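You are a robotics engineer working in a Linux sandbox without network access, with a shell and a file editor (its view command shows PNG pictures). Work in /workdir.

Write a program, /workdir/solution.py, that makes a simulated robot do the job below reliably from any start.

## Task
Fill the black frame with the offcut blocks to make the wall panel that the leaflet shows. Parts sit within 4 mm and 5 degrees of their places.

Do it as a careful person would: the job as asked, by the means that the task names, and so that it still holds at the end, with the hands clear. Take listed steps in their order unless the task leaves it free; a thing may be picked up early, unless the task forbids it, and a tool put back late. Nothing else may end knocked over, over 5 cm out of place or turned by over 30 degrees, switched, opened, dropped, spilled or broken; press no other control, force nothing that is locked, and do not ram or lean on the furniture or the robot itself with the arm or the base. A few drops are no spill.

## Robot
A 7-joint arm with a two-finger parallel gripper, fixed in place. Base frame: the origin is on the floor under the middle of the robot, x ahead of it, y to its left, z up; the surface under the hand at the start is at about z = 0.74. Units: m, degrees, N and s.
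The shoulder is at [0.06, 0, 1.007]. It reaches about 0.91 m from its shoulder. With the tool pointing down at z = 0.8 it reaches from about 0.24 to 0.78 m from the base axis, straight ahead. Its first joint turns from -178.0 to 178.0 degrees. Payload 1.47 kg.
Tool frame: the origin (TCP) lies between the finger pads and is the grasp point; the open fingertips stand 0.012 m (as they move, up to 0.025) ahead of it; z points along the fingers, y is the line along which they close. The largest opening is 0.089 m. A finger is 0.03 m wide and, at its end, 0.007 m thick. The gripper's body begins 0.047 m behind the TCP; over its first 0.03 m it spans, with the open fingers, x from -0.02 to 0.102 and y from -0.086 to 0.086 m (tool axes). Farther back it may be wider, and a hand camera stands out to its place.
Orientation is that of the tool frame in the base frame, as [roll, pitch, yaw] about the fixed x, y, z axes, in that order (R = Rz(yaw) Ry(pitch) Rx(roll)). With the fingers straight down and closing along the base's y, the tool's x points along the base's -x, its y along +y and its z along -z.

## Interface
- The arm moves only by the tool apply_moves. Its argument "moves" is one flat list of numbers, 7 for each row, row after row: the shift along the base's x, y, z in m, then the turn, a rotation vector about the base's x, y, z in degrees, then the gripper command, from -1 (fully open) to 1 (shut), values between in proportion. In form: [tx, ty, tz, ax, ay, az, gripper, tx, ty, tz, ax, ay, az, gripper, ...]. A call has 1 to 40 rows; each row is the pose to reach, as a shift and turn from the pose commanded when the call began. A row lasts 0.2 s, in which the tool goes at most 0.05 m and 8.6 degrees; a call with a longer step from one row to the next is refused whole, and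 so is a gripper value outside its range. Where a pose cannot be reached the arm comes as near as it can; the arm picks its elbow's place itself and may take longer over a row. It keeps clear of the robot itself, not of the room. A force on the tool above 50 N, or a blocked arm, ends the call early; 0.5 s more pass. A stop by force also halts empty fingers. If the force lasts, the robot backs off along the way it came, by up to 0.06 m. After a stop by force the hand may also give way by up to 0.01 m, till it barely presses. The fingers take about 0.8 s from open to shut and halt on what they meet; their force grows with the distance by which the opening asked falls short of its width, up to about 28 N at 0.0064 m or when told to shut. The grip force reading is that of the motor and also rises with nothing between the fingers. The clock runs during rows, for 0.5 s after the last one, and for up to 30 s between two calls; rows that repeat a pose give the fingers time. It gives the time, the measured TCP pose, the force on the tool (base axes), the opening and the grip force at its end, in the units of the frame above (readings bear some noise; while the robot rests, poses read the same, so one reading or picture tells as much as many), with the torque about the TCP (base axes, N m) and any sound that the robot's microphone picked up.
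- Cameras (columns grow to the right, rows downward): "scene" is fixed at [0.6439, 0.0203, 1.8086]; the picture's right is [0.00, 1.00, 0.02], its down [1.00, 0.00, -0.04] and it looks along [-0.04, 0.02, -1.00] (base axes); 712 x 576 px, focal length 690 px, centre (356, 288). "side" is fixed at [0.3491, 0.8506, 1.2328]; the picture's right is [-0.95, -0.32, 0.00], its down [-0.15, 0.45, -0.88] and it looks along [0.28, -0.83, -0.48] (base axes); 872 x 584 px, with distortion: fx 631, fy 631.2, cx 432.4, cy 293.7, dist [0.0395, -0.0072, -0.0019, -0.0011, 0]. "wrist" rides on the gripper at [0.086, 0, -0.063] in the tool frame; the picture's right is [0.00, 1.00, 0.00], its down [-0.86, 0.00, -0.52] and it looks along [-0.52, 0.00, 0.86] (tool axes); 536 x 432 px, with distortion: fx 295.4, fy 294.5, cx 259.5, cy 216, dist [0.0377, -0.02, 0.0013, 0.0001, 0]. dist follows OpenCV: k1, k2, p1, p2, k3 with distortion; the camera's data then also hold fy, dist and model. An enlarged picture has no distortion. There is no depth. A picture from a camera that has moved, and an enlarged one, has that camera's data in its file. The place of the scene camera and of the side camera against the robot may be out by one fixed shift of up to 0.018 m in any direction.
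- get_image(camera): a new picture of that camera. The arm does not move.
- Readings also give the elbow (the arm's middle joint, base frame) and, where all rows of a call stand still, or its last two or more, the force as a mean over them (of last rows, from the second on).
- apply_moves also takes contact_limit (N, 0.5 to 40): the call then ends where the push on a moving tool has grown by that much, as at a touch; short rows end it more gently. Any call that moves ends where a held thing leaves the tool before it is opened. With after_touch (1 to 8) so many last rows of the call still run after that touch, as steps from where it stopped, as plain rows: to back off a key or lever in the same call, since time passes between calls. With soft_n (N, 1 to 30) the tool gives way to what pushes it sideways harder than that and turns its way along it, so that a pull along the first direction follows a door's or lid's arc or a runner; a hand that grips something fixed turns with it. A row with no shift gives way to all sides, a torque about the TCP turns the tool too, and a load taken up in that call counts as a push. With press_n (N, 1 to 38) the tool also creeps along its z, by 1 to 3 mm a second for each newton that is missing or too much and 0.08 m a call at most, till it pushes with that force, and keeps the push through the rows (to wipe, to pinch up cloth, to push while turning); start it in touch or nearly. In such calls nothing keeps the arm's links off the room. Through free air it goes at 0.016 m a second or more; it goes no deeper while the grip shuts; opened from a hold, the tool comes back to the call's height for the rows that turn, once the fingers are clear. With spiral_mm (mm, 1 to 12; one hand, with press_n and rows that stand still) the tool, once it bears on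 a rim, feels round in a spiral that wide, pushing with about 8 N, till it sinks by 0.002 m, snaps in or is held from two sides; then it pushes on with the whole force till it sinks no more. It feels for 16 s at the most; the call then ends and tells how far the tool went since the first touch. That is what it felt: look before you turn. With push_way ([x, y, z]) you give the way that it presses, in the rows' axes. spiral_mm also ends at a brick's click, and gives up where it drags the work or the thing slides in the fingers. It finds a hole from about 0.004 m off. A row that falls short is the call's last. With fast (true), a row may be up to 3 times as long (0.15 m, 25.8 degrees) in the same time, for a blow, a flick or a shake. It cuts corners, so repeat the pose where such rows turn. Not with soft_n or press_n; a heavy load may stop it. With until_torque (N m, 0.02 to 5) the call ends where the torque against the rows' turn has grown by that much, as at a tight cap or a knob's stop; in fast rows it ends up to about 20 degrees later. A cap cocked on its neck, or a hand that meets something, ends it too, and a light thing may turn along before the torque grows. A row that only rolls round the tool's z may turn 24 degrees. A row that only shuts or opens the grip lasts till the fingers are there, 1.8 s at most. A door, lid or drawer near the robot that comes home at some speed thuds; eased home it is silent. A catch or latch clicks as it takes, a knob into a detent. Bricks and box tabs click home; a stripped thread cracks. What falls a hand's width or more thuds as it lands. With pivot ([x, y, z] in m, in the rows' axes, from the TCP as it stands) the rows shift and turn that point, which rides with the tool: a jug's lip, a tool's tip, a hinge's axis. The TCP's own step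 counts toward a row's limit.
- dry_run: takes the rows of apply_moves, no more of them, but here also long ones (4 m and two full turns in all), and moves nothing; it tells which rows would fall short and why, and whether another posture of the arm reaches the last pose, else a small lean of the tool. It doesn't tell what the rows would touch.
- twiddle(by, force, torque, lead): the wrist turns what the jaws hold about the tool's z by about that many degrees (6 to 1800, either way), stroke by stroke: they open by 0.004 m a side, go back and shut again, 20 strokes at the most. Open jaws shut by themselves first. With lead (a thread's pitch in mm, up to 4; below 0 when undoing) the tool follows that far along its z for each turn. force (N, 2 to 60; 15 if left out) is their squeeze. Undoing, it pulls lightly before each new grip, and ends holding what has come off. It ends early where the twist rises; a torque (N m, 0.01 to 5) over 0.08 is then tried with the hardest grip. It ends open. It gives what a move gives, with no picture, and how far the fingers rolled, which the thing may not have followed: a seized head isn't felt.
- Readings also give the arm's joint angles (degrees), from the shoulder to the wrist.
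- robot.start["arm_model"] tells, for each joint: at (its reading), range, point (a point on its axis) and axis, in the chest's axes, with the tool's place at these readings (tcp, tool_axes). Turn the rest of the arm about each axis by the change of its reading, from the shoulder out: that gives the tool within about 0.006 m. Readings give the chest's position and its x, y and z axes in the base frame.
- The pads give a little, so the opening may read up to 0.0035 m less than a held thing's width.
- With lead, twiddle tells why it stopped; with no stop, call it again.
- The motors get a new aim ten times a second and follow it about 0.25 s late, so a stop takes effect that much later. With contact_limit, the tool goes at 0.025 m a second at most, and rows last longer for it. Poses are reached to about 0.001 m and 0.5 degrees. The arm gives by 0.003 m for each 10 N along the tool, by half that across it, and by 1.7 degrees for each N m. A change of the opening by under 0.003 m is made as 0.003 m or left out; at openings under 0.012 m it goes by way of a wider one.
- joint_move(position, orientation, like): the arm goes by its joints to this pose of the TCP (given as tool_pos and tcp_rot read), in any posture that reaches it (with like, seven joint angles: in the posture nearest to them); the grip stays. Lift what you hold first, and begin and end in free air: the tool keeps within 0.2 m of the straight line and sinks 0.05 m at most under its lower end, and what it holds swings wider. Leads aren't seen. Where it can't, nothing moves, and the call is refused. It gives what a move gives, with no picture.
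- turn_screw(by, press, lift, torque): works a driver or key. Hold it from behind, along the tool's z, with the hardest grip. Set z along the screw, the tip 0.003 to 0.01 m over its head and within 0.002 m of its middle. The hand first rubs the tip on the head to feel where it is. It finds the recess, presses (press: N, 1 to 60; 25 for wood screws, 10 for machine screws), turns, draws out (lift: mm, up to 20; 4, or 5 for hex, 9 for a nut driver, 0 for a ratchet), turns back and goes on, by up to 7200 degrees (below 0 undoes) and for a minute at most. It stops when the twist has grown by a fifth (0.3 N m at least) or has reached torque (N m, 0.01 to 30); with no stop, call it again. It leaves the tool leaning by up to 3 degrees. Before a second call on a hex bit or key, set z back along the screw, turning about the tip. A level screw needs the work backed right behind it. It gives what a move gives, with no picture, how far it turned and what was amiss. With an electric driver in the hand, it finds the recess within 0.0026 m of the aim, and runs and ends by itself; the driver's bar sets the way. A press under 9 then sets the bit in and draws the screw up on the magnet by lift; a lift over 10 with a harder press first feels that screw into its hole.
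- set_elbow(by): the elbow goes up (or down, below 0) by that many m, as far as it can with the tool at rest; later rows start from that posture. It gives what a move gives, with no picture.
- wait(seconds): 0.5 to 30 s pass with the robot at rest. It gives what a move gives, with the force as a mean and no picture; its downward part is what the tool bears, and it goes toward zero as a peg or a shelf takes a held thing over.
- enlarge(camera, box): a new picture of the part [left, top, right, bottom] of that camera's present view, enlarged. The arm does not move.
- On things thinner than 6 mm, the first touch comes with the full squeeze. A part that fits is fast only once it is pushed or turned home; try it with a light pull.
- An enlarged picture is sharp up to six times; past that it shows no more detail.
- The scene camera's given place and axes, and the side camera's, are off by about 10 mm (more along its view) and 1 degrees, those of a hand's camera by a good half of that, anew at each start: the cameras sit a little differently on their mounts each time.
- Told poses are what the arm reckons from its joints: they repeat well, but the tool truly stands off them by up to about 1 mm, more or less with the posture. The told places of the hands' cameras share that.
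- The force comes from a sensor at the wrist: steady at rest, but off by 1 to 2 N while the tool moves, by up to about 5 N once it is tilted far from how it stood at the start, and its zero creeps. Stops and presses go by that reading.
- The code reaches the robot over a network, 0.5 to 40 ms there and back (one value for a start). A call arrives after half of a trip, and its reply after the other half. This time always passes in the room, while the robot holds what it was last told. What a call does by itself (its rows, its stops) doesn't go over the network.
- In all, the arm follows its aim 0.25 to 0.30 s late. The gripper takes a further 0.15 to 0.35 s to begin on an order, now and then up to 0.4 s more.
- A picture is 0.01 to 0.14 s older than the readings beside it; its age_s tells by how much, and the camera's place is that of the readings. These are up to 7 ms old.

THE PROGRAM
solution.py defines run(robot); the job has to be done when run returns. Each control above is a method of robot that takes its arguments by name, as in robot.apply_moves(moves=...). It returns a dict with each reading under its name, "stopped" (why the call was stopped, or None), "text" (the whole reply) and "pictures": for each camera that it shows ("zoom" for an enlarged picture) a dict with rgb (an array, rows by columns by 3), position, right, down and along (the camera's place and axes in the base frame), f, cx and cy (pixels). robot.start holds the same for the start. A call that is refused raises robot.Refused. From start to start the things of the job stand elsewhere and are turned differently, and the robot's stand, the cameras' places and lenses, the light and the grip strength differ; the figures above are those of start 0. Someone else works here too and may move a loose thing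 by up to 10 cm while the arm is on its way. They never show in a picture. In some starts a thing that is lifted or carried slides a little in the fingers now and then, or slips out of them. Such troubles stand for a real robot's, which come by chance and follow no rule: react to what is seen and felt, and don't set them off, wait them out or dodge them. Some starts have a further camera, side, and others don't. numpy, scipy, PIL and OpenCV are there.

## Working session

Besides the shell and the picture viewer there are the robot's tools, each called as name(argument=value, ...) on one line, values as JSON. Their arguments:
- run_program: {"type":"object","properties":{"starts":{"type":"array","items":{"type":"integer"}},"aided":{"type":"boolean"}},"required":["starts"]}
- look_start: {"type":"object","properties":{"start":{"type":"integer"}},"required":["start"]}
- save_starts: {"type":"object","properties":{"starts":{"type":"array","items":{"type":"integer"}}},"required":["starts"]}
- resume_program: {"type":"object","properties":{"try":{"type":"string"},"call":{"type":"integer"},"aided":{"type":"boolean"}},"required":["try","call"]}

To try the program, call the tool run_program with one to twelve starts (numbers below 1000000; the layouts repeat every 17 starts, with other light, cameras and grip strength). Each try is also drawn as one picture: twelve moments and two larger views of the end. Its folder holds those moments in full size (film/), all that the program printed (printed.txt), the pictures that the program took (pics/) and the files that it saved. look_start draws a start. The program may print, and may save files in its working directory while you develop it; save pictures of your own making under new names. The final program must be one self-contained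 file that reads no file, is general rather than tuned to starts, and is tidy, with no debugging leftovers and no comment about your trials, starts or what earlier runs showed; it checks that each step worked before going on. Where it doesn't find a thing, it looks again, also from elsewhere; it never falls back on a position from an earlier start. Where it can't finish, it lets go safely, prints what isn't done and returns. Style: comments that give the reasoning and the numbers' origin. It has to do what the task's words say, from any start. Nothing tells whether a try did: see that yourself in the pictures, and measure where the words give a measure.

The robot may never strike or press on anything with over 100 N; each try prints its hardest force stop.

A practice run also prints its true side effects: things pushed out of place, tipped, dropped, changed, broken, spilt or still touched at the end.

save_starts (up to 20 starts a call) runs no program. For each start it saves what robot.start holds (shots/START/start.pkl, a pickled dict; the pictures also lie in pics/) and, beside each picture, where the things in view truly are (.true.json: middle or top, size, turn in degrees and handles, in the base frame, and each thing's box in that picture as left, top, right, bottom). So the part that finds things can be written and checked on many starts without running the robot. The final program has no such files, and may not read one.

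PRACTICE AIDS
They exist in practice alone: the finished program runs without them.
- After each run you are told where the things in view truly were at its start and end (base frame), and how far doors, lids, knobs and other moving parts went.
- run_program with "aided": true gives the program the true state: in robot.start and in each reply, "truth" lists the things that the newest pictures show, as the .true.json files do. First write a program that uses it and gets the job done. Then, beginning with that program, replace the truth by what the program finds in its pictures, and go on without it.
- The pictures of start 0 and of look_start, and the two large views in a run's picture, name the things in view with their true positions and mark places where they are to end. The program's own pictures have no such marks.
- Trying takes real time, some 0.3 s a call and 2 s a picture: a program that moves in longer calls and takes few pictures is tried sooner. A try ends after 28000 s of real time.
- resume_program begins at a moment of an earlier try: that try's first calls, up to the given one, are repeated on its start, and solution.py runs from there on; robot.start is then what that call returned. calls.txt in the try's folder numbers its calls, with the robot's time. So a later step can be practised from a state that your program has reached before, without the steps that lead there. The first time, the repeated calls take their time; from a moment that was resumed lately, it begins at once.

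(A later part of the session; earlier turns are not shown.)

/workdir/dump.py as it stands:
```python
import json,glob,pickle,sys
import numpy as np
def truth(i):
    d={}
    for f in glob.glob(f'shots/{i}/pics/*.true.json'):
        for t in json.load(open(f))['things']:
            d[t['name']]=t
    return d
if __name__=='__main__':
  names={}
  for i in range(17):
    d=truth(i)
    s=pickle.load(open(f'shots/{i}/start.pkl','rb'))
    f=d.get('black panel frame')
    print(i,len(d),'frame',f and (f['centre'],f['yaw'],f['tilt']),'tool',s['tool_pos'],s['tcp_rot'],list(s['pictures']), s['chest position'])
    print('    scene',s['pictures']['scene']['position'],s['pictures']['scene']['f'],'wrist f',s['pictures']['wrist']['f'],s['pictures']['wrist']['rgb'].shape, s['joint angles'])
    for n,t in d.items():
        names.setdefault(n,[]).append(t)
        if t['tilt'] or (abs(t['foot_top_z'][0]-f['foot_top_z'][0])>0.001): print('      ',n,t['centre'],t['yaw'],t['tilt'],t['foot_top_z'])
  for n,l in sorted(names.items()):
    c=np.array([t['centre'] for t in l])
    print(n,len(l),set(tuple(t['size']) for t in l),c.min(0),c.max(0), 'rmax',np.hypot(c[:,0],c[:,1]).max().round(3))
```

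View /workdir/pics/side.png

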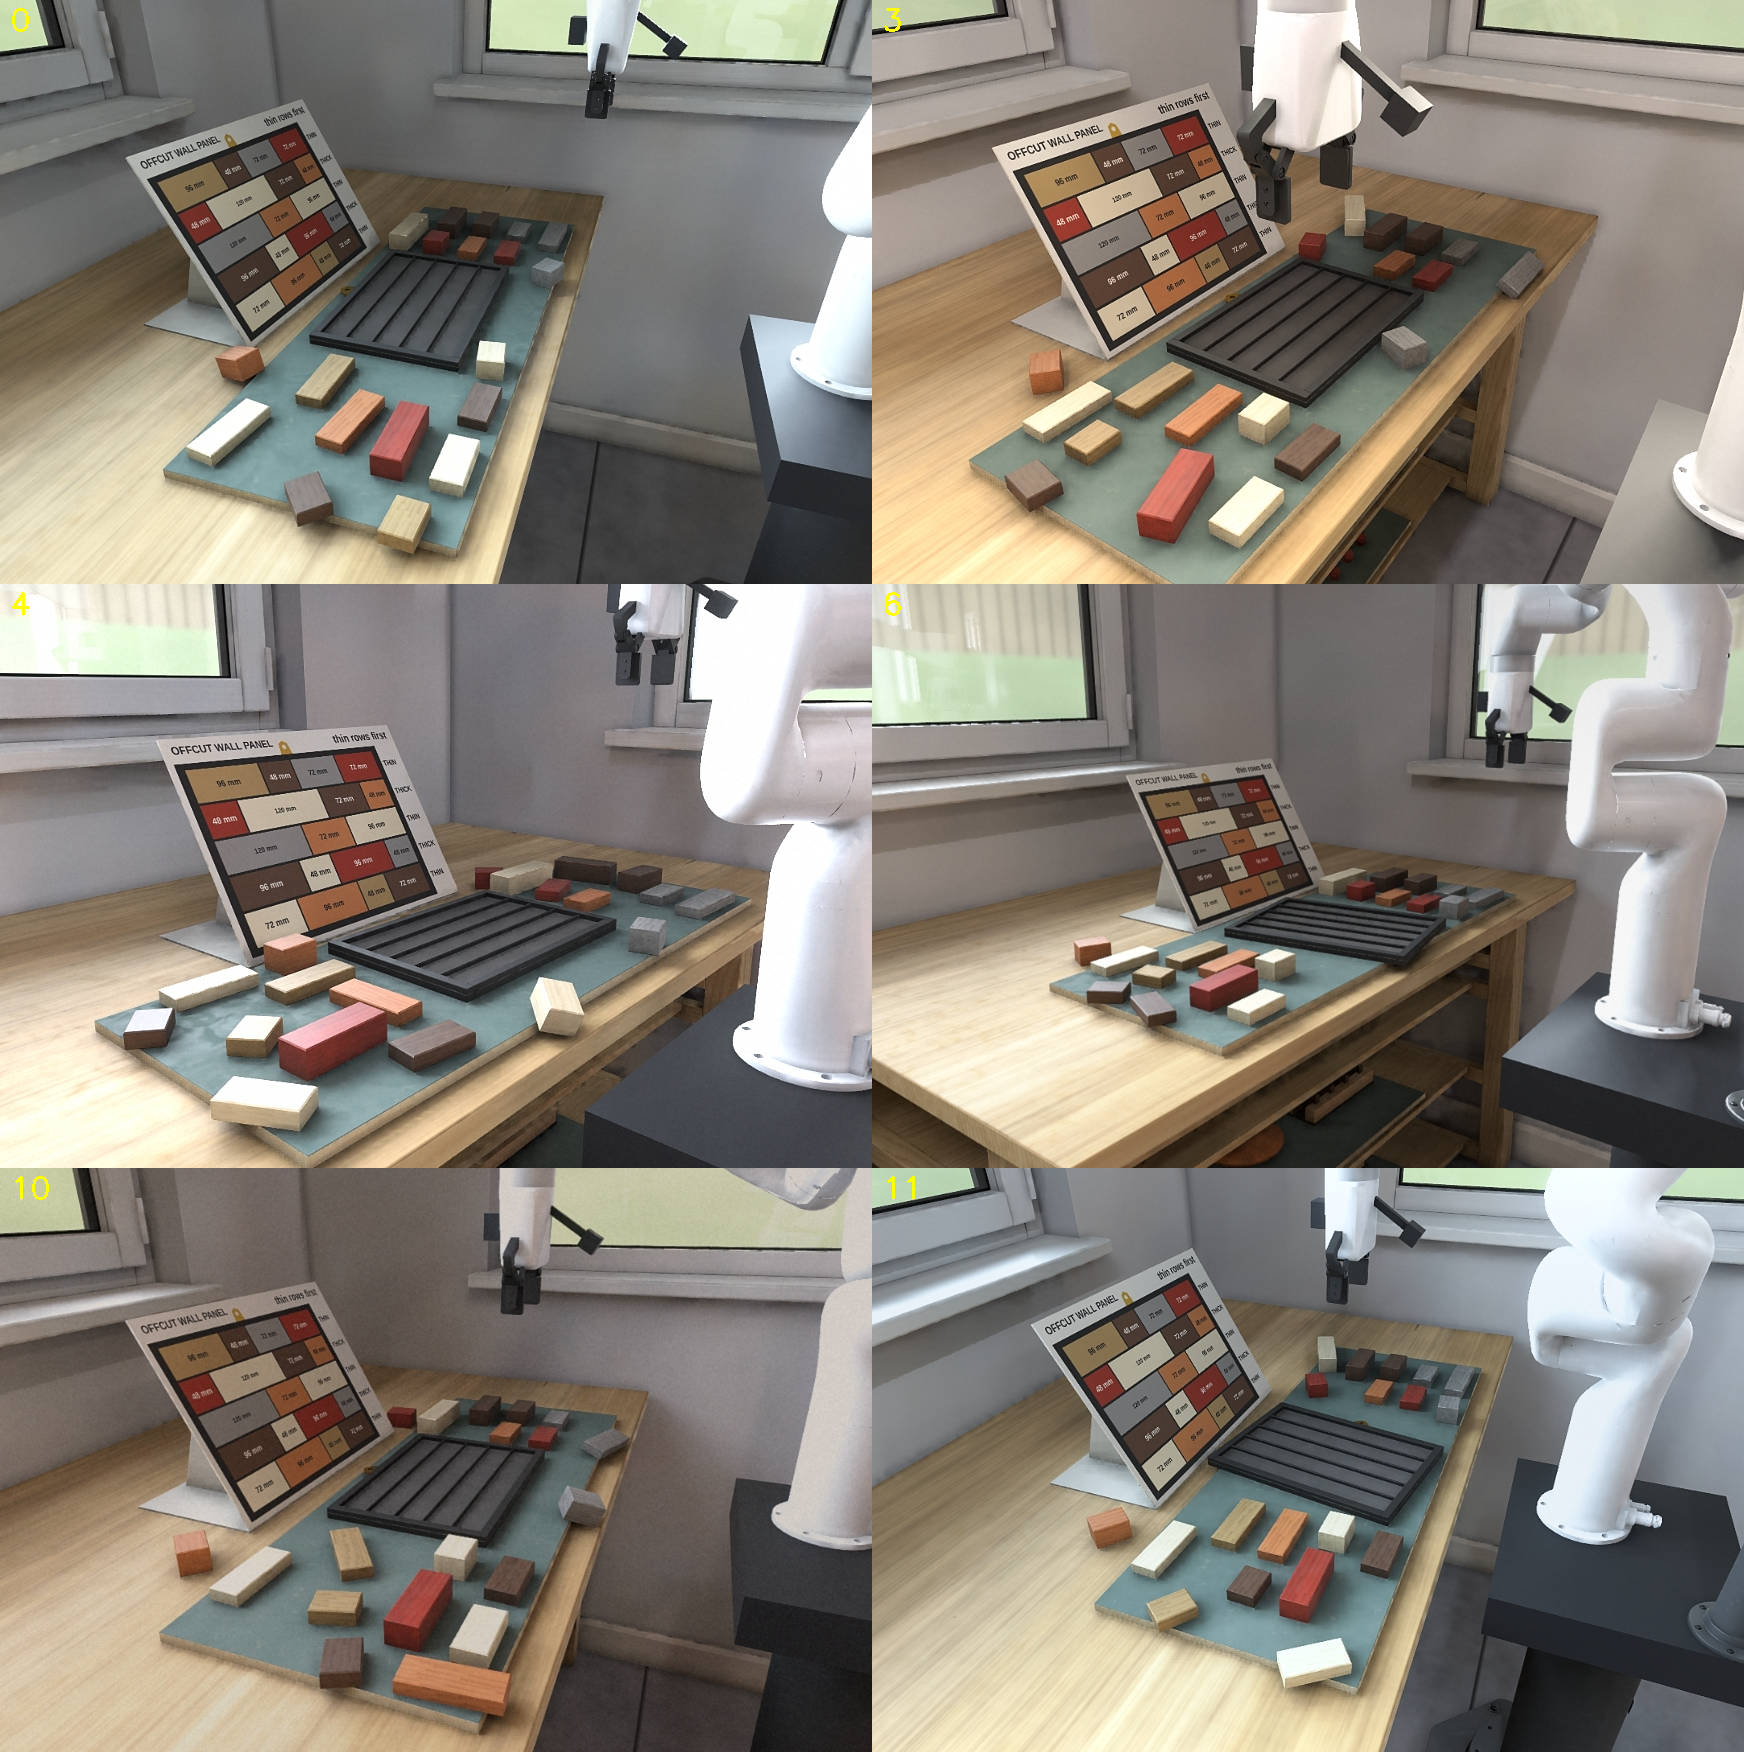

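View /workdir/pics/wr.png

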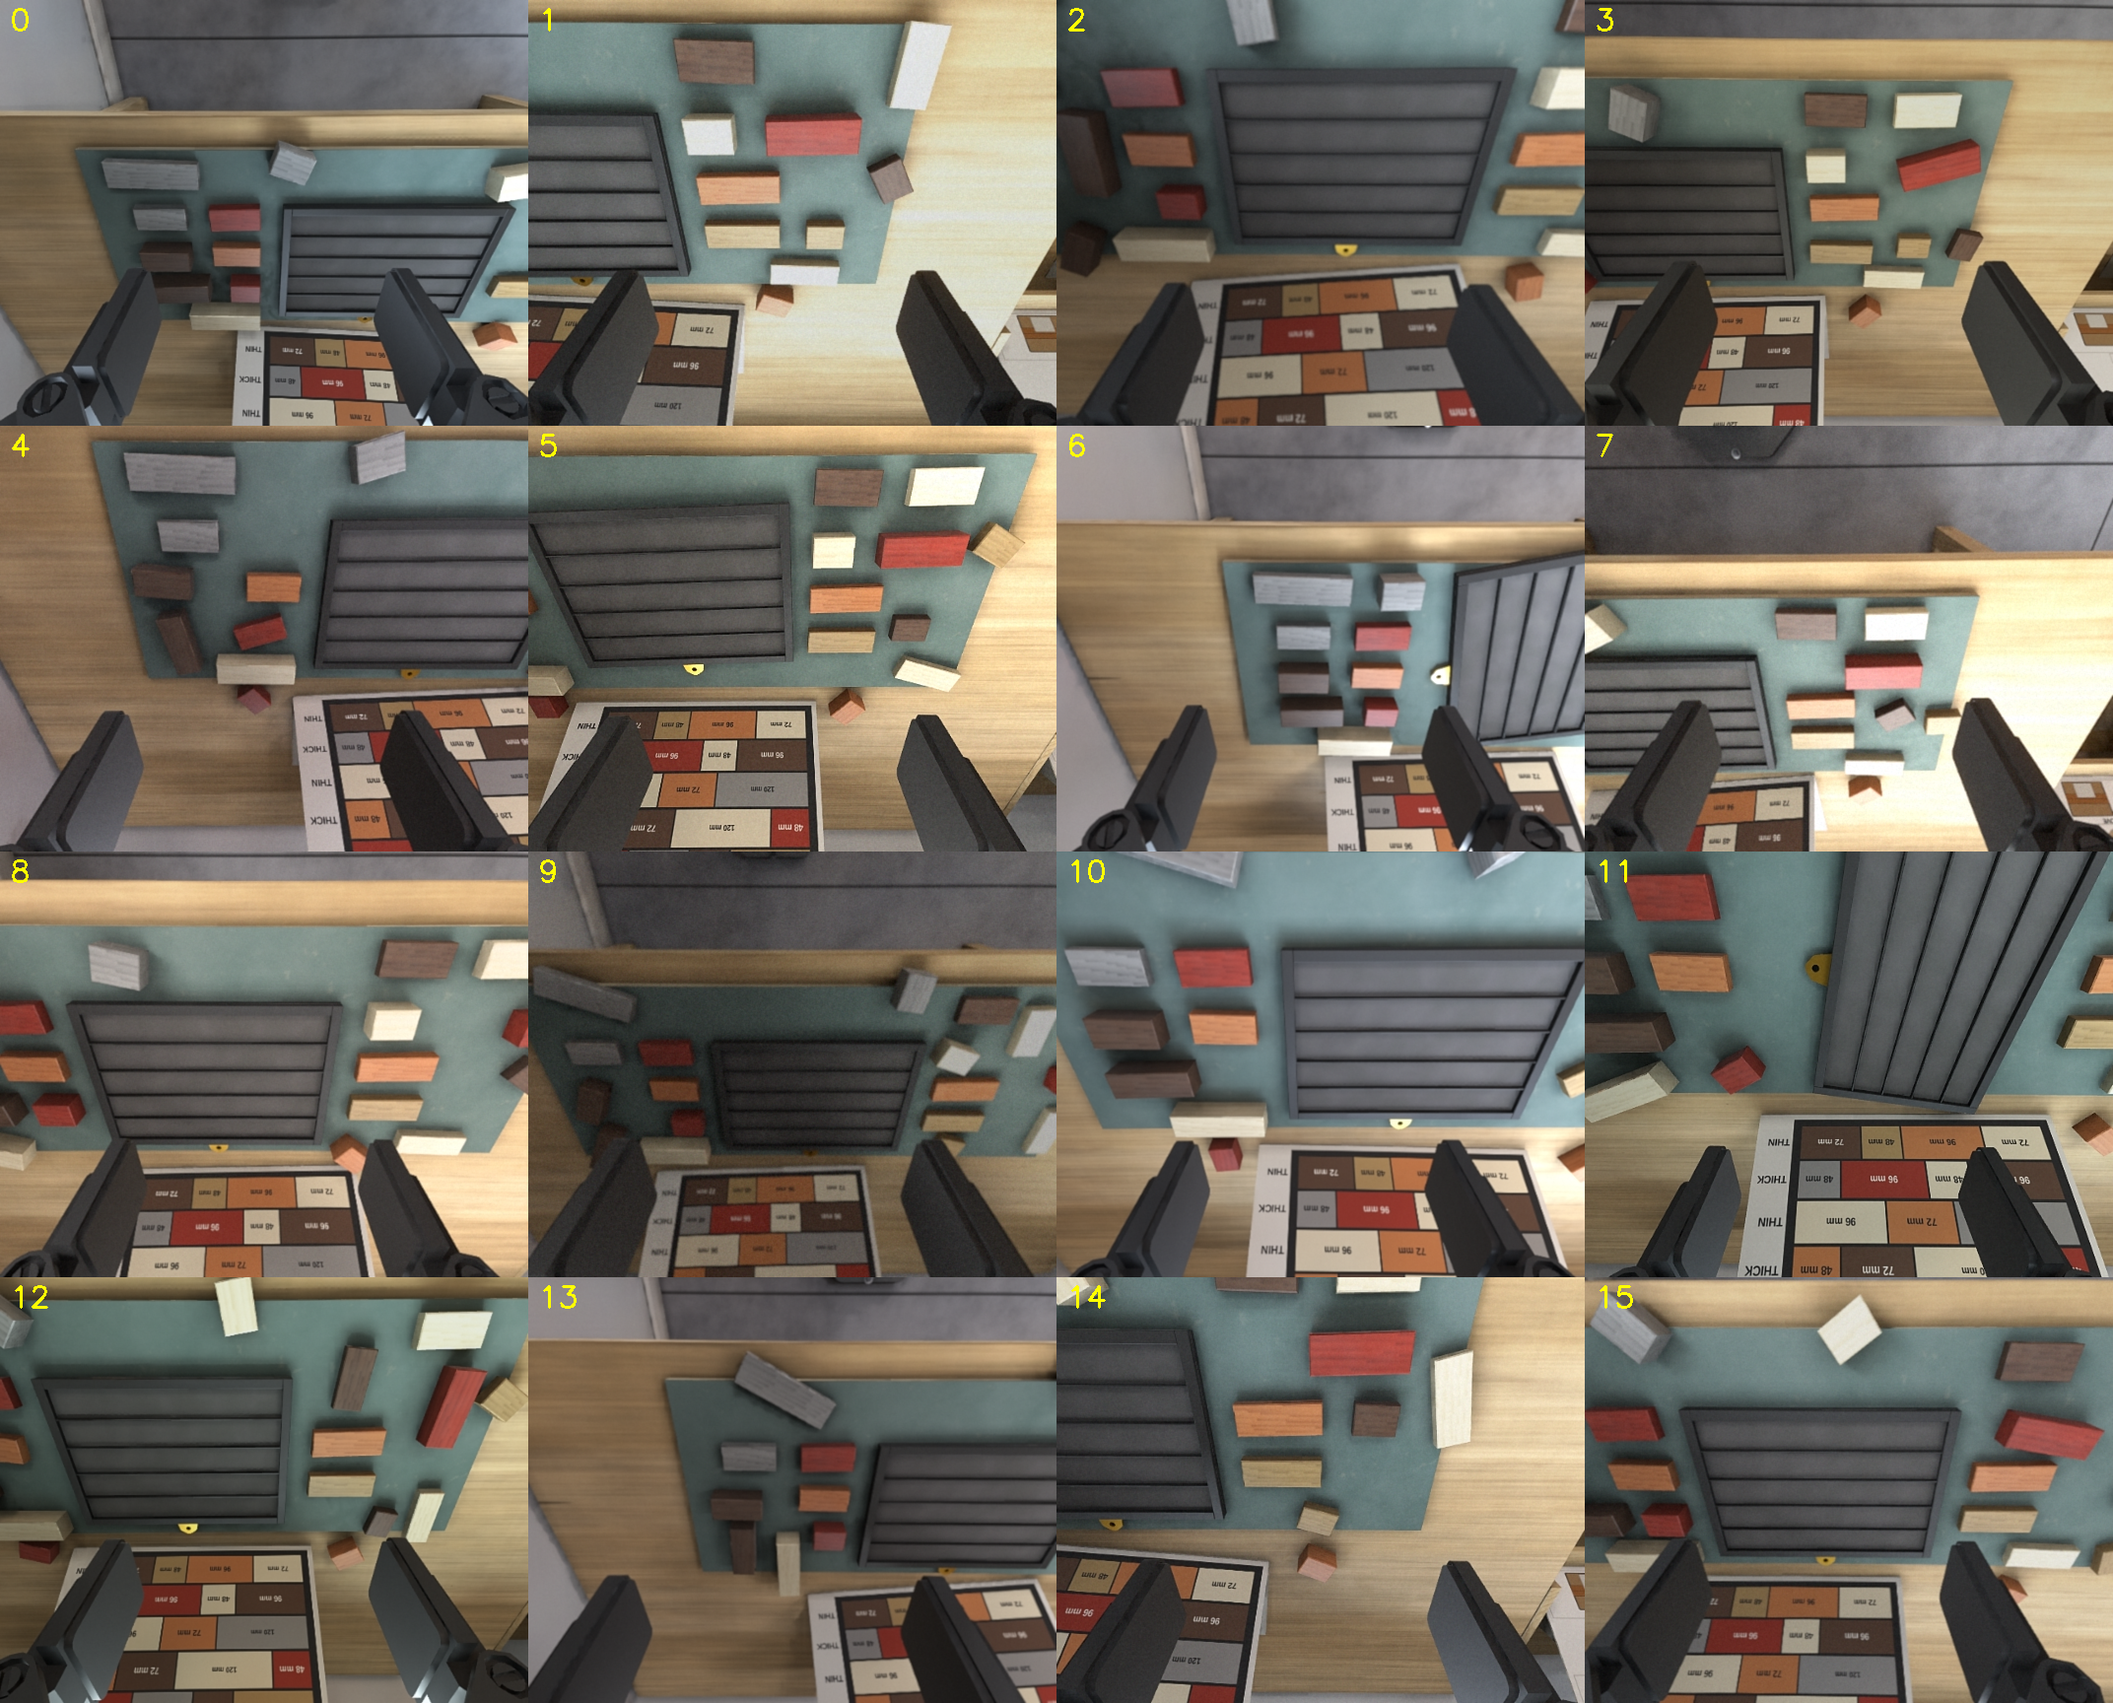

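```bash
cd /workdir
cat > solution.py <<'E'
import numpy as np, time, pickle
from scipy.spatial.transform import Rotation as Rot
def run(robot):
    st={'r':robot.start,'g':-1}
    def pose():
        r=st['r']; return np.array(r['tool_pos']),Rot.from_euler('xyz',r['tcp_rot'],degrees=True)
    def go(p,R,g=None,**k):
        if g is not None: st['g']=g
        p0,R0=pose(); d=np.array(p)-p0; rv=(R*R0.inv()).as_rotvec(degrees=True)
        n=int(max(1,np.ceil(np.linalg.norm(d)/0.04),np.ceil(np.linalg.norm(rv)/8)))
        rows=[]
        for i in range(1,n+1): rows+=list(d*i/n)+list(rv*i/n)+[st['g']]
        t=time.time(); r=robot.apply_moves(moves=[float(x) for x in rows],**k); st['r']=r
        print('go',np.round(p,4),R.as_euler('xyz',degrees=True).round(1),'%.2fs'%(time.time()-t),list(r['pictures']) if 'pictures' in r else None); print(r['text'].replace('\n',' | '))
        return r
    def down(yaw,pitch=0): return Rot.from_euler('z',yaw,degrees=True)*Rot.from_euler('y',pitch,degrees=True)*Rot.from_euler('x',180,degrees=True)
    shots=[]
    def pic(cam,box=None):
        t=time.time()
        r=robot.get_image(camera=cam) if box is None else robot.enlarge(camera=cam,box=box)
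        print('pic',cam,box,'%.2fs'%(time.time()-t),list(r.keys()),{k:(v if k!='rgb' else v.shape) for p in r['pictures'].values() for k,v in p.items()})
        shots.append((cam,box,{k:v for k,v in r.items() if k!='pictures'},{c:dict(p) for c,p in r['pictures'].items()}))
    print([a for a in dir(robot) if not a.startswith('_')])
    print(robot.start.get('truth'))
    print(robot.dry_run(moves=[0.4,0.3,-0.25,0,0,0,-1]))
    go([0.55,-0.1,0.98],down(90))
    pic('wrist'); pic('wrist',[0,0,536,432]); pic('wrist',[134,20,402,236]); pic('scene',[200,200,500,420])
    go([0.673,0.13,0.88],down(90))
    pic('wrist'); pic('wrist',[134,20,402,236])
    go([0.60,0.13,0.83],down(90))
    pic('wrist'); pic('wrist',[134,20,402,236])
    go([0.60,0.03,0.90],down(0))
    pic('wrist'); pic('wrist',[134,20,402,236])
    go([0.55,0.25,0.90],down(90))
    for g in [-1,-0.3,0,0.2]:
        go([0.55,0.25,0.90],down(90),g); pic('wrist'); pic('side',[250,50,650,400])
    go([0.55,0.25,0.90],down(0),0.1); pic('side',[250,50,650,400])
    pickle.dump(shots,open('shots.pkl','wb'))
E
```

```text
(no output)
```

run_program(starts=[0], aided=true)

```text
start 0: the program ran to its end; ended at 13 s after 30 calls; force stops 0; side effects: none; picture: runs/003_start0/film.png
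truly, at the start (base frame, m): black panel frame middle [0.673, 0.03, 0.76], turned -90.0 degrees; long thin oak block middle [0.702, 0.268, 0.76], turned -90.0 degrees; short thin walnut block middle [0.627, 0.455, 0.761], turned 135.0 degrees; medium thin grey block middle [0.568, -0.302, 0.76], turned -91.0 degrees; medium thin red block middle [0.568, -0.196, 0.761], turned -89.0 degrees; short thick red block middle [0.702, -0.184, 0.767], turned -91.0 degrees; longest thick maple block middle [0.769, -0.22, 0.768], turned -91.0 degrees; medium thick walnut block middle [0.635, -0.302, 0.767], turned -91.0 degrees; short thick cherry block middle [0.827, 0.272, 0.762], turned -18.0 degrees; longest thin grey block middle [0.501, -0.302, 0.76], turned -92.0 degrees; medium thin cherry block middle [0.635, -0.196, 0.761], turned -91.0 degrees; long thin maple block middle [0.761, 0.391, 0.76], turned 82.0 degrees; long thick walnut block middle [0.702, -0.29, 0.768], turned -88.0 degrees; short thick maple block middle [0.51, 0.166, 0.767], turned -80.0 degrees; long thick red block middle [0.568, 0.35, 0.767], turned -89.0 degrees; short thick grey block middle [0.482, -0.121, 0.768], turned 70.0 degrees
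truly, at the end (base frame, m): black panel frame middle [0.673, 0.03, 0.76], turned -90.0 degrees; long thin oak block middle [0.702, 0.268, 0.76], turned -90.0 degrees; short thin walnut block middle [0.627, 0.455, 0.761], turned 135.0 degrees; medium thin grey block middle [0.568, -0.302, 0.76], turned -91.0 degrees; medium thin red block middle [0.568, -0.196, 0.761], turned -89.0 degrees; short thick red block middle [0.702, -0.184, 0.767], turned -91.0 degrees; longest thick maple block middle [0.769, -0.22, 0.768], turned -91.0 degrees; medium thick walnut block middle [0.635, -0.302, 0.767], turned -91.0 degrees; short thick cherry block middle [0.827, 0.272, 0.762], turned -18.0 degrees; longest thin grey block middle [0.501, -0.302, 0.76], turned -92.0 degrees; medium thin cherry block middle [0.635, -0.196, 0.761], turned -91.0 degrees; long thin maple block middle [0.761, 0.391, 0.76], turned 82.0 degrees; long thick walnut block middle [0.702, -0.29, 0.768], turned -88.0 degrees; short thick maple block middle [0.51, 0.166, 0.767], turned -80.0 degrees; long thick red block middle [0.568, 0.35, 0.767], turned -89.0 degrees; short thick grey block middle [0.482, -0.121, 0.768], turned 70.0 degrees
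 'cx': 406.3, 'cy': 405.2, 'age_s': 0.104, 'rgb': (583, 872, 3)}
go [0.55 0.25 0.9 ] [180.   0.  90.] 0.55s []
time: 12.1 | tool_pos: [0.515, -0.1114, 0.9934] | tcp_rot: [-179.4, -0.2, 118.0] | force: [0.0, -0.2, -0.3] | torque: [0.04, 0.0, 0.0] | width: 0.0361 | finger_force: 0.0 | joint angles: [-147.8, -103.4, 40.6, 105.4, 91.5, 140.9, 175.3] | elbow: [0.3271, 0.128, 0.9779] | out of reach, approached as far as the arm can: row 1 (row 1: joint 7 at its end (1 is at the shoulder); short by 0.037 m and 3.0 degrees) | joints allow a turn about the tool's z of: [0.0, -350.0] | chest position: [-0.0002, -0.0, 1.0071] | chest axes: [[1.0, 0.0, 0.0], [0.0, 1.0, 0.0], [0.0, 0.0, 1.0]]
pic wrist None 0.40s ['stopped', 'text', 'taken', 'truth', 'pictures'] {'position': array([ 0.4754, -0.034 ,  1.0564]), 'right': array([ 0.8815,  0.4722, -0.0089]), 'down': array([ 0.4094, -0.7545,  0.5131]), 'along': array([ 0.2355, -0.4559, -0.8583]), 'f': 295.4, 'cx': 259.5, 'cy': 216.0, 'fy': 294.5, 'dist': array([ 0.0377, -0.02  ,  0.0013,  0.0001,  0.    ]), 'model': 'radial', 'age_s': 0.039, 'rgb': (432, 536, 3)}
pic side [250, 50, 650, 400] 0.68s ['stopped', 'text', '1.68 times; it has an f, cx and cy of its own', 'truth', 'pictures'] {'position': array([0.3491, 0.8506, 1.2328]), 'right': array([-0.9471, -0.321 ,  0.    ]), 'down': array([-0.1526,  0.4502, -0.8798]), 'along': array([ 0.2824, -0.8332, -0.4753]), 'f': 1057.9, 'cx': 406.3, 'cy': 405.2, 'age_s': 0.054, 'rgb': (583, 872, 3)}
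go [0.55 0.25 0.9 ] [180.   0.   0.] 0.58s []
time: 13.4 | tool_pos: [0.515, -0.1114, 0.9934] | tcp_rot: [-179.4, -0.2, 118.0] | force: [0.0, -0.4, -0.3] | torque: [0.07, 0.0, 0.01] | width: 0.04 | finger_force: 0.0 | joint angles: [-147.8, -103.4, 40.6, 105.4, 91.5, 140.9, 175.3] | elbow: [0.3271, 0.128, 0.9779] | out of reach, approached as far as the arm can: row 1 (row 1: joint 7 at its end (1 is at the shoulder); short by 0.025 m and 8.0 degrees) | joints allow a turn about the tool's z of: [0.0, -350.0] | chest position: [-0.0002, -0.0, 1.0071] | chest axes: [[1.0, 0.0, 0.0], [0.0, 1.0, 0.0], [0.0, 0.0, 1.0]]
pic side [250, 50, 650, 400] 0.72s ['stopped', 'text', '1.68 times; it has an f, cx and cy of its own', 'truth', 'pictures'] {'position': array([0.3491, 0.8506, 1.2328]), 'right': array([-0.9471, -0.321 ,  0.    ]), 'down': array([-0.1526,  0.4502, -0.8798]), 'along': array([ 0.2824, -0.8332, -0.4753]), 'f': 1057.9, 'cx': 406.3, 'cy': 405.2, 'age_s': 0.098, 'rgb': (583, 872, 3)}
```

```bash
cd /workdir; ls runs/003_start0 runs/003_start0/*/ | head -70; cut -c1-900 runs/003_start0/printed.txt | head -12; cat runs/003_start0/calls.txt | cut -c1-200| head -8
```

```text
runs/003_start0:
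calls.txt
film
film.png
pics
printed.txt
shots.pkl
solution.py

runs/003_start0/film/:
00_0s.png
01_0s.png
02_5s.png
03_5s.png
04_5s.png
05_5s.png
06_11s.png
07_11s.png
08_11s.png
09_11s.png
10_13s.png
11_13s.png

runs/003_start0/pics/:
000_scene.json
000_scene.png
000_side.json
000_side.png
000_wrist.json
000_wrist.png
003_wrist.json
003_wrist.png
004_zoom.json
004_zoom.png
005_zoom.json
005_zoom.png
006_zoom.json
006_zoom.png
008_wrist.json
008_wrist.png
010_zoom.json
010_zoom.png
012_wrist.json
012_wrist.png
013_zoom.json
013_zoom.png
015_wrist.json
015_wrist.png
016_zoom.json
016_zoom.png
019_wrist.json
019_wrist.png
020_zoom.json
020_zoom.png
022_wrist.json
022_wrist.png
023_zoom.json
023_zoom.png
026_wrist.json
026_wrist.png
027_zoom.json
027_zoom.png
029_wrist.json
029_wrist.png
030_zoom.json
030_zoom.png
032_zoom.json
032_zoom.png
['Refused', 'start']
[{'name': 'black panel frame', 'centre': [0.673, 0.03, 0.76], 'size': [0.314, 0.247, 0.016], 'yaw': -90.0, 'tilt': 0, 'foot_top_z': [0.752, 0.768]}, {'name': 'long thin oak block', 'centre': [0.702, 0.268, 0.76], 'size': [0.096, 0.036, 0.016], 'yaw': -90.0, 'tilt': 0, 'foot_top_z': [0.752, 0.768]}, {'name': 'short thin walnut block', 'centre': [0.627, 0.455, 0.761], 'size': [0.048, 0.036, 0.018], 'yaw': 135.0, 'tilt': 0, 'foot_top_z': [0.752, 0.77]}, {'name': 'medium thin grey block', 'centre': [0.568, -0.302, 0.76], 'size': [0.072, 0.036, 0.016], 'yaw': -91.0, 'tilt': 0, 'foot_top_z': [0.752, 0.768]}, {'name': 'medium thin red block', 'centre': [0.568, -0.196, 0.761], 'size': [0.072, 0.036, 0.018], 'yaw': -89.0, 'tilt': 0, 'foot_top_z': [0.752, 0.77]}, {'name': 'short thick red block', 'centre': [0.702, -0.184, 0.767], 'size': [0.048, 0.036, 0.03], 'yaw': -91.0, 'tilt': 0, 'foot_top_z':
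{'stopped': None, 'text': 'would fall short: row 1 (row 1: joint 7 at its end (1 is at the shoulder); short by 0.089 m and 0.0 degrees; no clear posture reaches the last pose from here; it does with the tool turned by [0.0, -30.0, 0.0] degrees about the base axes)', 'would fall short': 'row 1 (row 1: joint 7 at its end (1 is at the shoulder); short by 0.089 m and 0.0 degrees; no clear posture reaches the last pose from here; it does with the tool turned by [0.0, -30.0, 0.0] degrees about the base axes)', 'truth': [{'name': 'black panel frame', 'centre': [0.673, 0.03, 0.76], 'size': [0.314, 0.247, 0.016], 'yaw': -90.0, 'tilt': 0, 'foot_top_z': [0.752, 0.768]}, {'name': 'long thin oak block', 'centre': [0.702, 0.268, 0.76], 'size': [0.096, 0.036, 0.016], 'yaw': -90.0, 'tilt': 0, 'foot_top_z': [0.752, 0.768]}, {'name': 'short thin walnut block', 'centre': [0.627, 0.455, 0.761], 'size': [0.0
go [ 0.55 -0.1   0.98] [180.   0.  90.] 1.40s []
time: 3.4 | tool_pos: [0.5145, -0.1175, 1.0009] | tcp_rot: [-179.9, 0.0, 117.6] | force: [0.1, -0.1, -0.2] | torque: [0.01, 0.02, 0.0] | width: 0.0888 | finger_force: 0.1 | joint angles: [-141.9, -95.8, 47.9, 104.9, 84.1, 132.1, 175.5] | elbow: [0.3159, 0.151, 1.0121] | out of reach, approached as far as the arm can: row 9 (row 9: joint 7 at its end (1 is at the shoulder); short by 0.008 m and 5.0 degrees) | joints allow a turn about the tool's z of: [0.0, -360.0] | chest position: [-0.0002, -0.0, 1.0071] | chest axes: [[1.0, 0.0, 0.0], [0.0, 1.0, 0.0], [0.0, 0.0, 1.0]]
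pic wrist None 0.52s ['stopped', 'text', 'taken', 'truth', 'pictures'] {'position': array([ 0.4751, -0.04  ,  1.0633]), 'right': array([ 0.8853,  0.4651, -0.0013]), 'down': array([ 0.3987, -0.7577,  0.5167]), 'along': array([ 0.2394, -0.4579, -0.8562]), 'f': 295.4, 'cx': 259.5, 'cy': 216.0, 'fy': 294.5, 'dist': array([ 0.0377, -0.02  ,  0.0013,  0.0001,  0.    ]), 'model': 'radial', 'age_s': 0.035, 'rgb': (432, 536, 3)}
pic wrist [0, 0, 536, 432] 0.35s ['stopped', 'text', '1.01 times; it has an f, cx and cy of its own', 'truth', 'pictures'] {'position': array([ 0.4751, -0.04  ,  1.0633]), 'right': array([ 0.8853,  0.4651, -0.0013]), 'down': array([ 0.3987, -0.7577,  0.5167]), 'along': array([ 0.2394, -0.4579, -0.8562]), 'f': 299.2, 'cx': 259.3, 'cy': 217.6, 'age_s': 0.045, 'rgb': (434, 536, 3)}
pic wrist [134, 20, 402, 236] 0.34s ['stopped', 'text', '2.01 times; it has an f, cx and cy of its own', 'truth', 'pictures'] {'position': array([ 0.475 , -0.04  ,  1.0633]), 'right': array([ 0.8853,  0.4651, -0.0013]), 'down': array([ 0.3988, -0.7577,  0.5167]), 'along': array([ 0.2393, -0.4579, -0.8562]), 'f': 595.2, 'cx': 251.1, 'cy': 392.7, 'age_s': 0.032, 'rgb': (434, 536, 3)}
pic scene [200, 200, 500, 420] 0.46s ['stopped', 'text', '2.37 times; it has an f, cx and cy of its own', 'truth', 'pictures'] {'position': array([0.6439, 0.0203, 1.8086]), 'right': array([0.    , 0.9999, 0.0173]), 'down': array([ 9.994e-01,  6.000e-04, -3.520e-02]), 'along': array([-0.0352,  0.0173, -0.9992]), 'f': 1636.4, 'cx': 370.2, 'cy': 235.8, 'age_s': 0.094, 'rgb': (576, 712, 3)}
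go [0.673 0.13  0.88 ] [180.   0.  90.] 0.70s []
time: 5.0 | tool_pos: [0.5149, -0.1153, 0.9977] | tcp_rot: [-179.9, 0.0, 117.5] | force: [0.1, -0.1, -0.2] | torque: [-0.01, 0.02, 0.0] | width: 0.0888 | finger_force: 0.2 | joint angles: [-148.5, -103.0, 40.3, 105.3, 91.7, 140.9, 175.5] | elbow: [0.3289, 0.1251, 0.98] | out of reach, approached as far as the arm can: row 1 (row 1: joint 7 at its end (1 is at the shoulder); short by 0.037 m and 3.0 degrees) | joints allow a turn about the tool's z of: [0.0, -350.0] | chest position: [-0.0002, -0.0, 1.0071] | chest axes: [[1.0, 0.0, 0.0], [0.0, 1.0, 0.0], [0.0, 0.0, 1.0]]
pic wrist None 0.44s ['stopped', 'text', 'taken', 'truth', 'pictures'] {'position': array([ 0.4752, -0.0378,  1.0601]), 'right': array([ 0.8853,  0.4649, -0.0009]), 'down': array([ 0.3984, -0.7578,  0.5169]), 'along': array([ 0.2396, -0.4579, -0.8561]), 'f': 295.4, 'cx': 259.5, 'cy': 216.0, 'fy': 294.5, 'dist': array([ 0.0377, -0.02  ,  0.0013,  0.0001,  0.    ]), 'model': 'radial', 'age_s': 0.029, 'rgb': (432, 536, 3)}
1 0.1 s dry_run
2 3.4 s apply_moves
3 3.4 s get_image
4 3.4 s enlarge
5 3.4 s enlarge
6 3.4 s enlarge
7 5.0 s apply_moves
8 5.0 s get_image
```

```bash
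mkdir -p /workdir/dev; cd /workdir; cat > dev/kin.py <<'E'
import numpy as np
from scipy.spatial.transform import Rotation as Rot
def rot(axis, a):
    x,y,z=axis; K=np.array([[0,-z,y],[z,0,-x],[-y,x,0]])
    return np.eye(3)+np.sin(a)*K+(1-np.cos(a))*K@K
class Kin:
    def __init__(s,start):
        m=start['arm_model']; s.q0=np.radians(m['at']); s.lim=np.radians(m['range'])
        C=np.array(start['chest axes']).T; c=np.array(start['chest position'])
        s.pt=np.array(m['point'])@C.T+c; s.ax=np.array(m['axis'])@C.T; s.ax/=np.linalg.norm(s.ax,axis=1)[:,None]
        s.tcp=C@np.array(m['tcp'])+c; s.R0=Rot.from_matrix(C@np.array(m['tool_axes']).T).as_matrix()
    def fk(s,q):
        R=np.eye(3);t=np.zeros(3);P=[];A=[]
        for p,a,d in zip(s.pt,s.ax,q-s.q0):
            P.append(R@p+t);A.append(R@a)
            Ri=rot(a,d); t=R@(p-Ri@p)+t; R=R@Ri
        return R@s.tcp+t,R@s.R0,np.array(P),np.array(A)
    def ik(s,p,R,q,n=100):
        q=np.array(q,float)
        for i in range(n):
            t,Rt,P,A=s.fk(q)
            e=np.r_[p-t,0.3*Rot.from_matrix(R@Rt.T).as_rotvec()]
            if np.linalg.norm(e)<1e-4: break
            J=np.vstack([np.cross(A,t-P).T,0.3*A.T])
            dq=J.T@np.linalg.solve(J@J.T+1e-4*np.eye(6),e)
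            q=np.clip(q+dq*min(1,0.3/np.abs(dq).max()),s.lim[:,0],s.lim[:,1])
        return q,np.linalg.norm(e)
def down(yaw,pitch=0,roll=0): return (Rot.from_euler('z',yaw,degrees=True)*Rot.from_euler('y',pitch,degrees=True)*Rot.from_euler('x',180+roll,degrees=True)).as_matrix()
E
cat > dev/t1.py <<'E'
import sys;sys.path.insert(0,'dev')
from kin import *
import pickle
np.set_printoptions(precision=4,suppress=True,linewidth=160)
S=[pickle.load(open(f'shots/{i}/start.pkl','rb')) for i in range(17)]
k=Kin(S[0])
print(k.fk(np.zeros(7)))
for s in S[:6]:
    print(k.fk(np.radians(s['arm_model']['at']))[0]-s['tool_pos'])
for z in [0.775,0.79,0.83,0.87,0.95]:
  for tilt in [0,5,10,15,20,30,40]:
    q=np.radians([0,30,0,100,0,70,0]);r=0.6
    while True:
        q2,e=k.ik(np.array([r,0,z]),down(0,-tilt),q)
        if e>3e-4:break
        q=q2;r+=0.002
    print(z,tilt,round(r,3),np.degrees(q).round(0))
for z in [0.775,0.83,0.9,1.0]:
    q=np.radians([0,30,0,100,0,70,0]);r=0.5
    while r>0.1:
        q2,e=k.ik(np.array([r,0,z]),down(0,0),q)
        if e>3e-4:break
        q=q2;r-=0.002
    print('min',z,round(r,3),np.degrees(q).round(0))
for yaw in [0,90,-90]:
    q,e=k.ik(np.array([.5,0,.95]),down(yaw),np.radians([0,0,0,100,0,70,-yaw*0.5]));print(yaw,np.degrees(q).round(0),e)
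E
python3 dev/t1.py
```

```text
(array([-0.0412,  0.    ,  1.8895]), array([[-1.    ,  0.0001,  0.0001],
       [-0.0001, -1.    ,  0.    ],
       [ 0.0001,  0.    ,  1.    ]]), array([[ 0.0598,  0.    ,  1.0071],
       [ 0.0598,  0.    ,  1.0071],
       [ 0.0598, -0.    ,  1.3001],
       [ 0.1123, -0.    ,  1.3001],
       [ 0.0348, -0.    ,  1.6426],
       [ 0.0348, -0.    ,  1.6426],
       [-0.0411,  0.    ,  1.7397]]), array([[ 0.    ,  0.    ,  1.    ],
       [-0.0001,  1.    ,  0.    ],
       [ 0.0001, -0.    ,  1.    ],
       [-0.0001,  1.    , -0.    ],
       [ 0.0001,  0.    ,  1.    ],
       [-0.0002,  1.    , -0.0001],
       [ 0.0001,  0.    ,  1.    ]]))
[-0.0002  0.     -0.0001]
[-0.0001 -0.0002  0.0001]
[-0.0002  0.0001  0.0002]
[-0.0004 -0.      0.    ]
[-0.0003 -0.      0.    ]
[-0.0004 -0.0002 -0.0002]
0.775 0 0.786 [-0. 76. -0. 28.  0. 76. -0.]
0.775 5 0.808 [ 0. 79. -0. 23.  0. 73. -0.]
0.775 10 0.828 [-0. 78. -0. 27.  0. 65. -0.]
0.775 15 0.848 [ 0. 81. -0. 23.  0. 61. -0.]
0.775 20 0.866 [-0. 81. -0. 25.  0. 54. -0.]
0.775 30 0.896 [-0. 81. -0. 31.  0. 39. -0.]
0.775 40 0.92 [-0. 84. -0. 30.  0. 26. -0.]
0.79 0 0.786 [-0. 76. -0. 25.  0. 79. -0.]
0.79 5 0.806 [-0. 74. -0. 31.  0. 71. -0.]
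0.79 10 0.828 [-0. 77. -0. 27.  0. 67. -0.]
0.79 15 0.848 [-0. 79. -0. 25.  0. 62. -0.]
0.79 20 0.866 [-0. 78. -0. 27.  0. 54. -0.]
0.79 30 0.898 [-0. 81. -0. 28.  0. 41. -0.]
0.79 40 0.922 [-0. 83. -0. 29.  0. 27. -0.]
0.83 0 0.782 [-0. 70. -0. 29.  0. 80. -0.]
0.83 5 0.804 [-0. 71. -0. 29.  0. 75. -0.]
0.83 10 0.826 [-0. 73. -0. 27.  0. 70. -0.]
0.83 15 0.846 [-0. 73. -0. 28.  0. 63. -0.]
0.83 20 0.866 [ 0. 77. -0. 23.  0. 60. -0.]
0.83 30 0.9 [-0. 79. -0. 24.  0. 47. -0.]
0.83 40 0.926 [-0. 80. -0. 28.  0. 32. -0.]
0.87 0 0.776 [-0. 66. -0. 30.  0. 84. -0.]
0.87 5 0.8 [ 0. 71. -0. 23.  0. 81. -0.]
0.87 10 0.822 [ 0. 72. -0. 23.  0. 75. -0.]
0.87 15 0.842 [-0. 69. -0. 29.  0. 67. -0.]
0.87 20 0.862 [-0. 70. -0. 29.  0. 60. -0.]
0.87 30 0.898 [-0. 73. -0. 29.  0. 48. -0.]
0.87 40 0.926 [-0. 75. -0. 31.  0. 34. -0.]
0.95 0 0.758 [-0. 61. -0. 27.  0. 92. -0.]
0.95 5 0.782 [ 0. 64. -0. 23.  0. 89. -0.]
0.95 10 0.804 [-0. 61. -0. 29.  0. 80. -0.]
0.95 15 0.826 [-0. 61. -0. 31.  0. 73. -0.]
0.95 20 0.848 [-0. 63. -0. 30.  0. 67. -0.]
0.95 30 0.888 [-0. 66. -0. 29.  0. 55. -0.]
0.95 40 0.922 [-0. 71. -0. 26.  0. 43. -0.]
min 0.775 0.268 [ -0. -28.  -0. 181.  -0.  27.  -0.]
min 0.83 0.25 [ -0. -53.  -0. 181.  -0.  52.  -0.]
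min 0.9 0.122 [  -0. -115.   -0.  180.   -0.  116.   -0.]
min 1.0 0.1 [ -0. -99.  -0. 160.  -0. 119.  -0.]
0 [ -0.  -4.  -0. 125.  -0.  60.  -0.] 2.9721362905567843e-05
90 [  1.  -4.  -1. 125.  -0.  60. -90.] 1.7121160763792037e-05
-90 [ -1.  -4.   1. 125.   0.  60.  90.] 1.711368347239513e-05
```

```bash
cd /workdir
python3 - <<'E'
s=open('solution.py').read()
s=s.replace("""    print([a for a in dir(robot) if not a.startswith('_')])
    print(robot.start.get('truth'))
    print(robot.dry_run(moves=[0.4,0.3,-0.25,0,0,0,-1]))
""","""    t=time.time(); st['r']=robot.joint_move(position=[0.45,0,1.02],orientation=[180,0,0],like=[0,-10,0,115,0,70,0]); print(st['r']['text'],time.time()-t)
""").replace(",list(r.keys()),{k:(v if k!='rgb' else v.shape) for p in r['pictures'].values() for k,v in p.items()})",")")
open('solution.py','w').write(s)
E
```

```text
(no output)
```

run_program(starts=[0])

```text
start 0: the program ran to its end; ended at 25 s after 30 calls; force stops 0; side effects: none; picture: runs/004_start0/film.png
truly, at the start (base frame, m): black panel frame middle [0.673, 0.03, 0.76], turned -90.0 degrees; long thin oak block middle [0.702, 0.268, 0.76], turned -90.0 degrees; short thin walnut block middle [0.627, 0.455, 0.761], turned 135.0 degrees; medium thin grey block middle [0.568, -0.302, 0.76], turned -91.0 degrees; medium thin red block middle [0.568, -0.196, 0.761], turned -89.0 degrees; short thick red block middle [0.702, -0.184, 0.767], turned -91.0 degrees; longest thick maple block middle [0.769, -0.22, 0.768], turned -91.0 degrees; medium thick walnut block middle [0.635, -0.302, 0.767], turned -91.0 degrees; short thick cherry block middle [0.827, 0.272, 0.762], turned -18.0 degrees; longest thin grey block middle [0.501,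 -0.302, 0.76], turned -92.0 degrees; medium thin cherry block middle [0.635, -0.196, 0.761], turned -91.0 degrees; long thin maple block middle [0.761, 0.391, 0.76], turned 82.0 degrees; long thick walnut block middle [0.702, -0.29, 0.768], turned -88.0 degrees; short thick maple block middle [0.51, 0.166, 0.767], turned -80.0 degrees; long thick red block middle [0.568, 0.35, 0.767], turned -89.0 degrees; short thick grey block middle [0.482, -0.121, 0.768], turned 70.0 degrees
truly, at the end (base frame, m): black panel frame middle [0.673, 0.03, 0.76], turned -90.0 degrees; long thin oak block middle [0.702, 0.268, 0.76], turned -90.0 degrees; short thin walnut block middle [0.627, 0.455, 0.761], turned 135.0 degrees; medium thin grey block middle [0.568, -0.302, 0.76], turned -91.0 degrees; medium thin red block middle [0.568, -0.196, 0.761], turned -89.0 degrees; short thick red block middle [0.702, -0.184, 0.767], turned -91.0 degrees; longest thick maple block middle [0.769, -0.22, 0.768], turned -91.0 degrees; medium thick walnut block middle [0.635, -0.302, 0.767], turned -91.0 degrees; short thick cherry block middle [0.827, 0.272, 0.762], turned -18.0 degrees; longest thin grey block middle [0.501, -0.302, 0.76], turned -92.0 degrees; medium thin cherry block middle [0.635, -0.196, 0.761], turned -91.0 degrees; long thin maple block middle [0.761, 0.391, 0.76], turned 82.0 degrees; long thick walnut block middle [0.702, -0.29, 0.768], turned -88.0 degrees; short thick maple block middle [0.51, 0.166, 0.767], turned -80.0 degrees; long thick red block middle [0.568, 0.35, 0.767], turned -89.0 degrees; short thick grey block middle [0.482, -0.121, 0.768], turned 70.0 degrees
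2, -0.3, -0.1] | torque: [0.04, 0.03, 0.0] | width: 0.0888 | finger_force: 0.0 | joint angles: [25.2, 18.6, 1.9, 104.5, -0.6, 56.6, -62.3] | elbow: [0.1891, 0.063, 1.2678] | joints allow a turn about the tool's z of: [250.0, -120.0] | chest position: [-0.0002, -0.0, 1.0071] | chest axes: [[1.0, 0.0, 0.0], [0.0, 1.0, 0.0], [0.0, 0.0, 1.0]]
pic wrist None 0.41s
pic side [250, 50, 650, 400] 0.64s
go [0.55 0.25 0.9 ] [180.   0.  90.] 0.43s []
time: 19.6 | tool_pos: [0.5503, 0.2501, 0.9] | tcp_rot: [-179.8, 0.2, 90.4] | force: [-0.1, 0.0, -0.4] | torque: [0.01, -0.01, 0.0] | width: 0.058 | finger_force: 0.1 | joint angles: [25.3, 19.1, 2.0, 103.6, -0.9, 57.6, -62.7] | elbow: [0.191, 0.064, 1.2671] | joints allow a turn about the tool's z of: [250.0, -120.0] | chest position: [-0.0002, -0.0, 1.0071] | chest axes: [[1.0, 0.0, 0.0], [0.0, 1.0, 0.0], [0.0, 0.0, 1.0]]
pic wrist None 0.38s
pic side [250, 50, 650, 400] 0.54s
go [0.55 0.25 0.9 ] [180.   0.  90.] 0.43s []
time: 20.9 | tool_pos: [0.5503, 0.2499, 0.9] | tcp_rot: [-179.8, -0.3, 89.8] | force: [-0.2, -0.3, -0.3] | torque: [0.04, -0.03, 0.0] | width: 0.044 | finger_force: 0.1 | joint angles: [25.1, 18.9, 2.0, 103.9, -0.4, 57.2, -62.6] | elbow: [0.1899, 0.0629, 1.267] | joints allow a turn about the tool's z of: [250.0, -120.0] | chest position: [-0.0002, -0.0, 1.0071] | chest axes: [[1.0, 0.0, 0.0], [0.0, 1.0, 0.0], [0.0, 0.0, 1.0]]
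pic wrist None 0.33s
pic side [250, 50, 650, 400] 0.54s
go [0.55 0.25 0.9 ] [180.   0.  90.] 0.43s []
time: 22.2 | tool_pos: [0.5503, 0.2501, 0.9] | tcp_rot: [-179.8, 0.2, 89.8] | force: [-0.1, -0.5, 0.1] | torque: [0.07, -0.01, 0.0] | width: 0.0361 | finger_force: 0.0 | joint angles: [25.3, 19.1, 1.9, 103.6, -0.9, 57.6, -62.2] | elbow: [0.1909, 0.0639, 1.267] | joints allow a turn about the tool's z of: [250.0, -120.0] | chest position: [-0.0002, -0.0, 1.0071] | chest axes: [[1.0, 0.0, 0.0], [0.0, 1.0, 0.0], [0.0, 0.0, 1.0]]
pic wrist None 0.33s
pic side [250, 50, 650, 400] 0.53s
go [0.55 0.25 0.9 ] [180.   0.   0.] 0.95s []
time: 25.2 | tool_pos: [0.5493, 0.2497, 0.8992] | tcp_rot: [179.7, 0.2, 0.1] | force: [0.1, -0.1, -0.5] | torque: [0.02, 0.01, 0.01] | width: 0.04 | finger_force: 0.0 | joint angles: [37.4, 19.3, -11.5, 103.8, 4.3, 57.6, 24.0] | elbow: [0.182, 0.08, 1.2661] | joints allow a turn about the tool's z of: [160.0, -210.0] | chest position: [-0.0002, -0.0, 1.0071] | chest axes: [[1.0, 0.0, 0.0], [0.0, 1.0, 0.0], [0.0, 0.0, 1.0]]
pic side [250, 50, 650, 400] 0.67s
```

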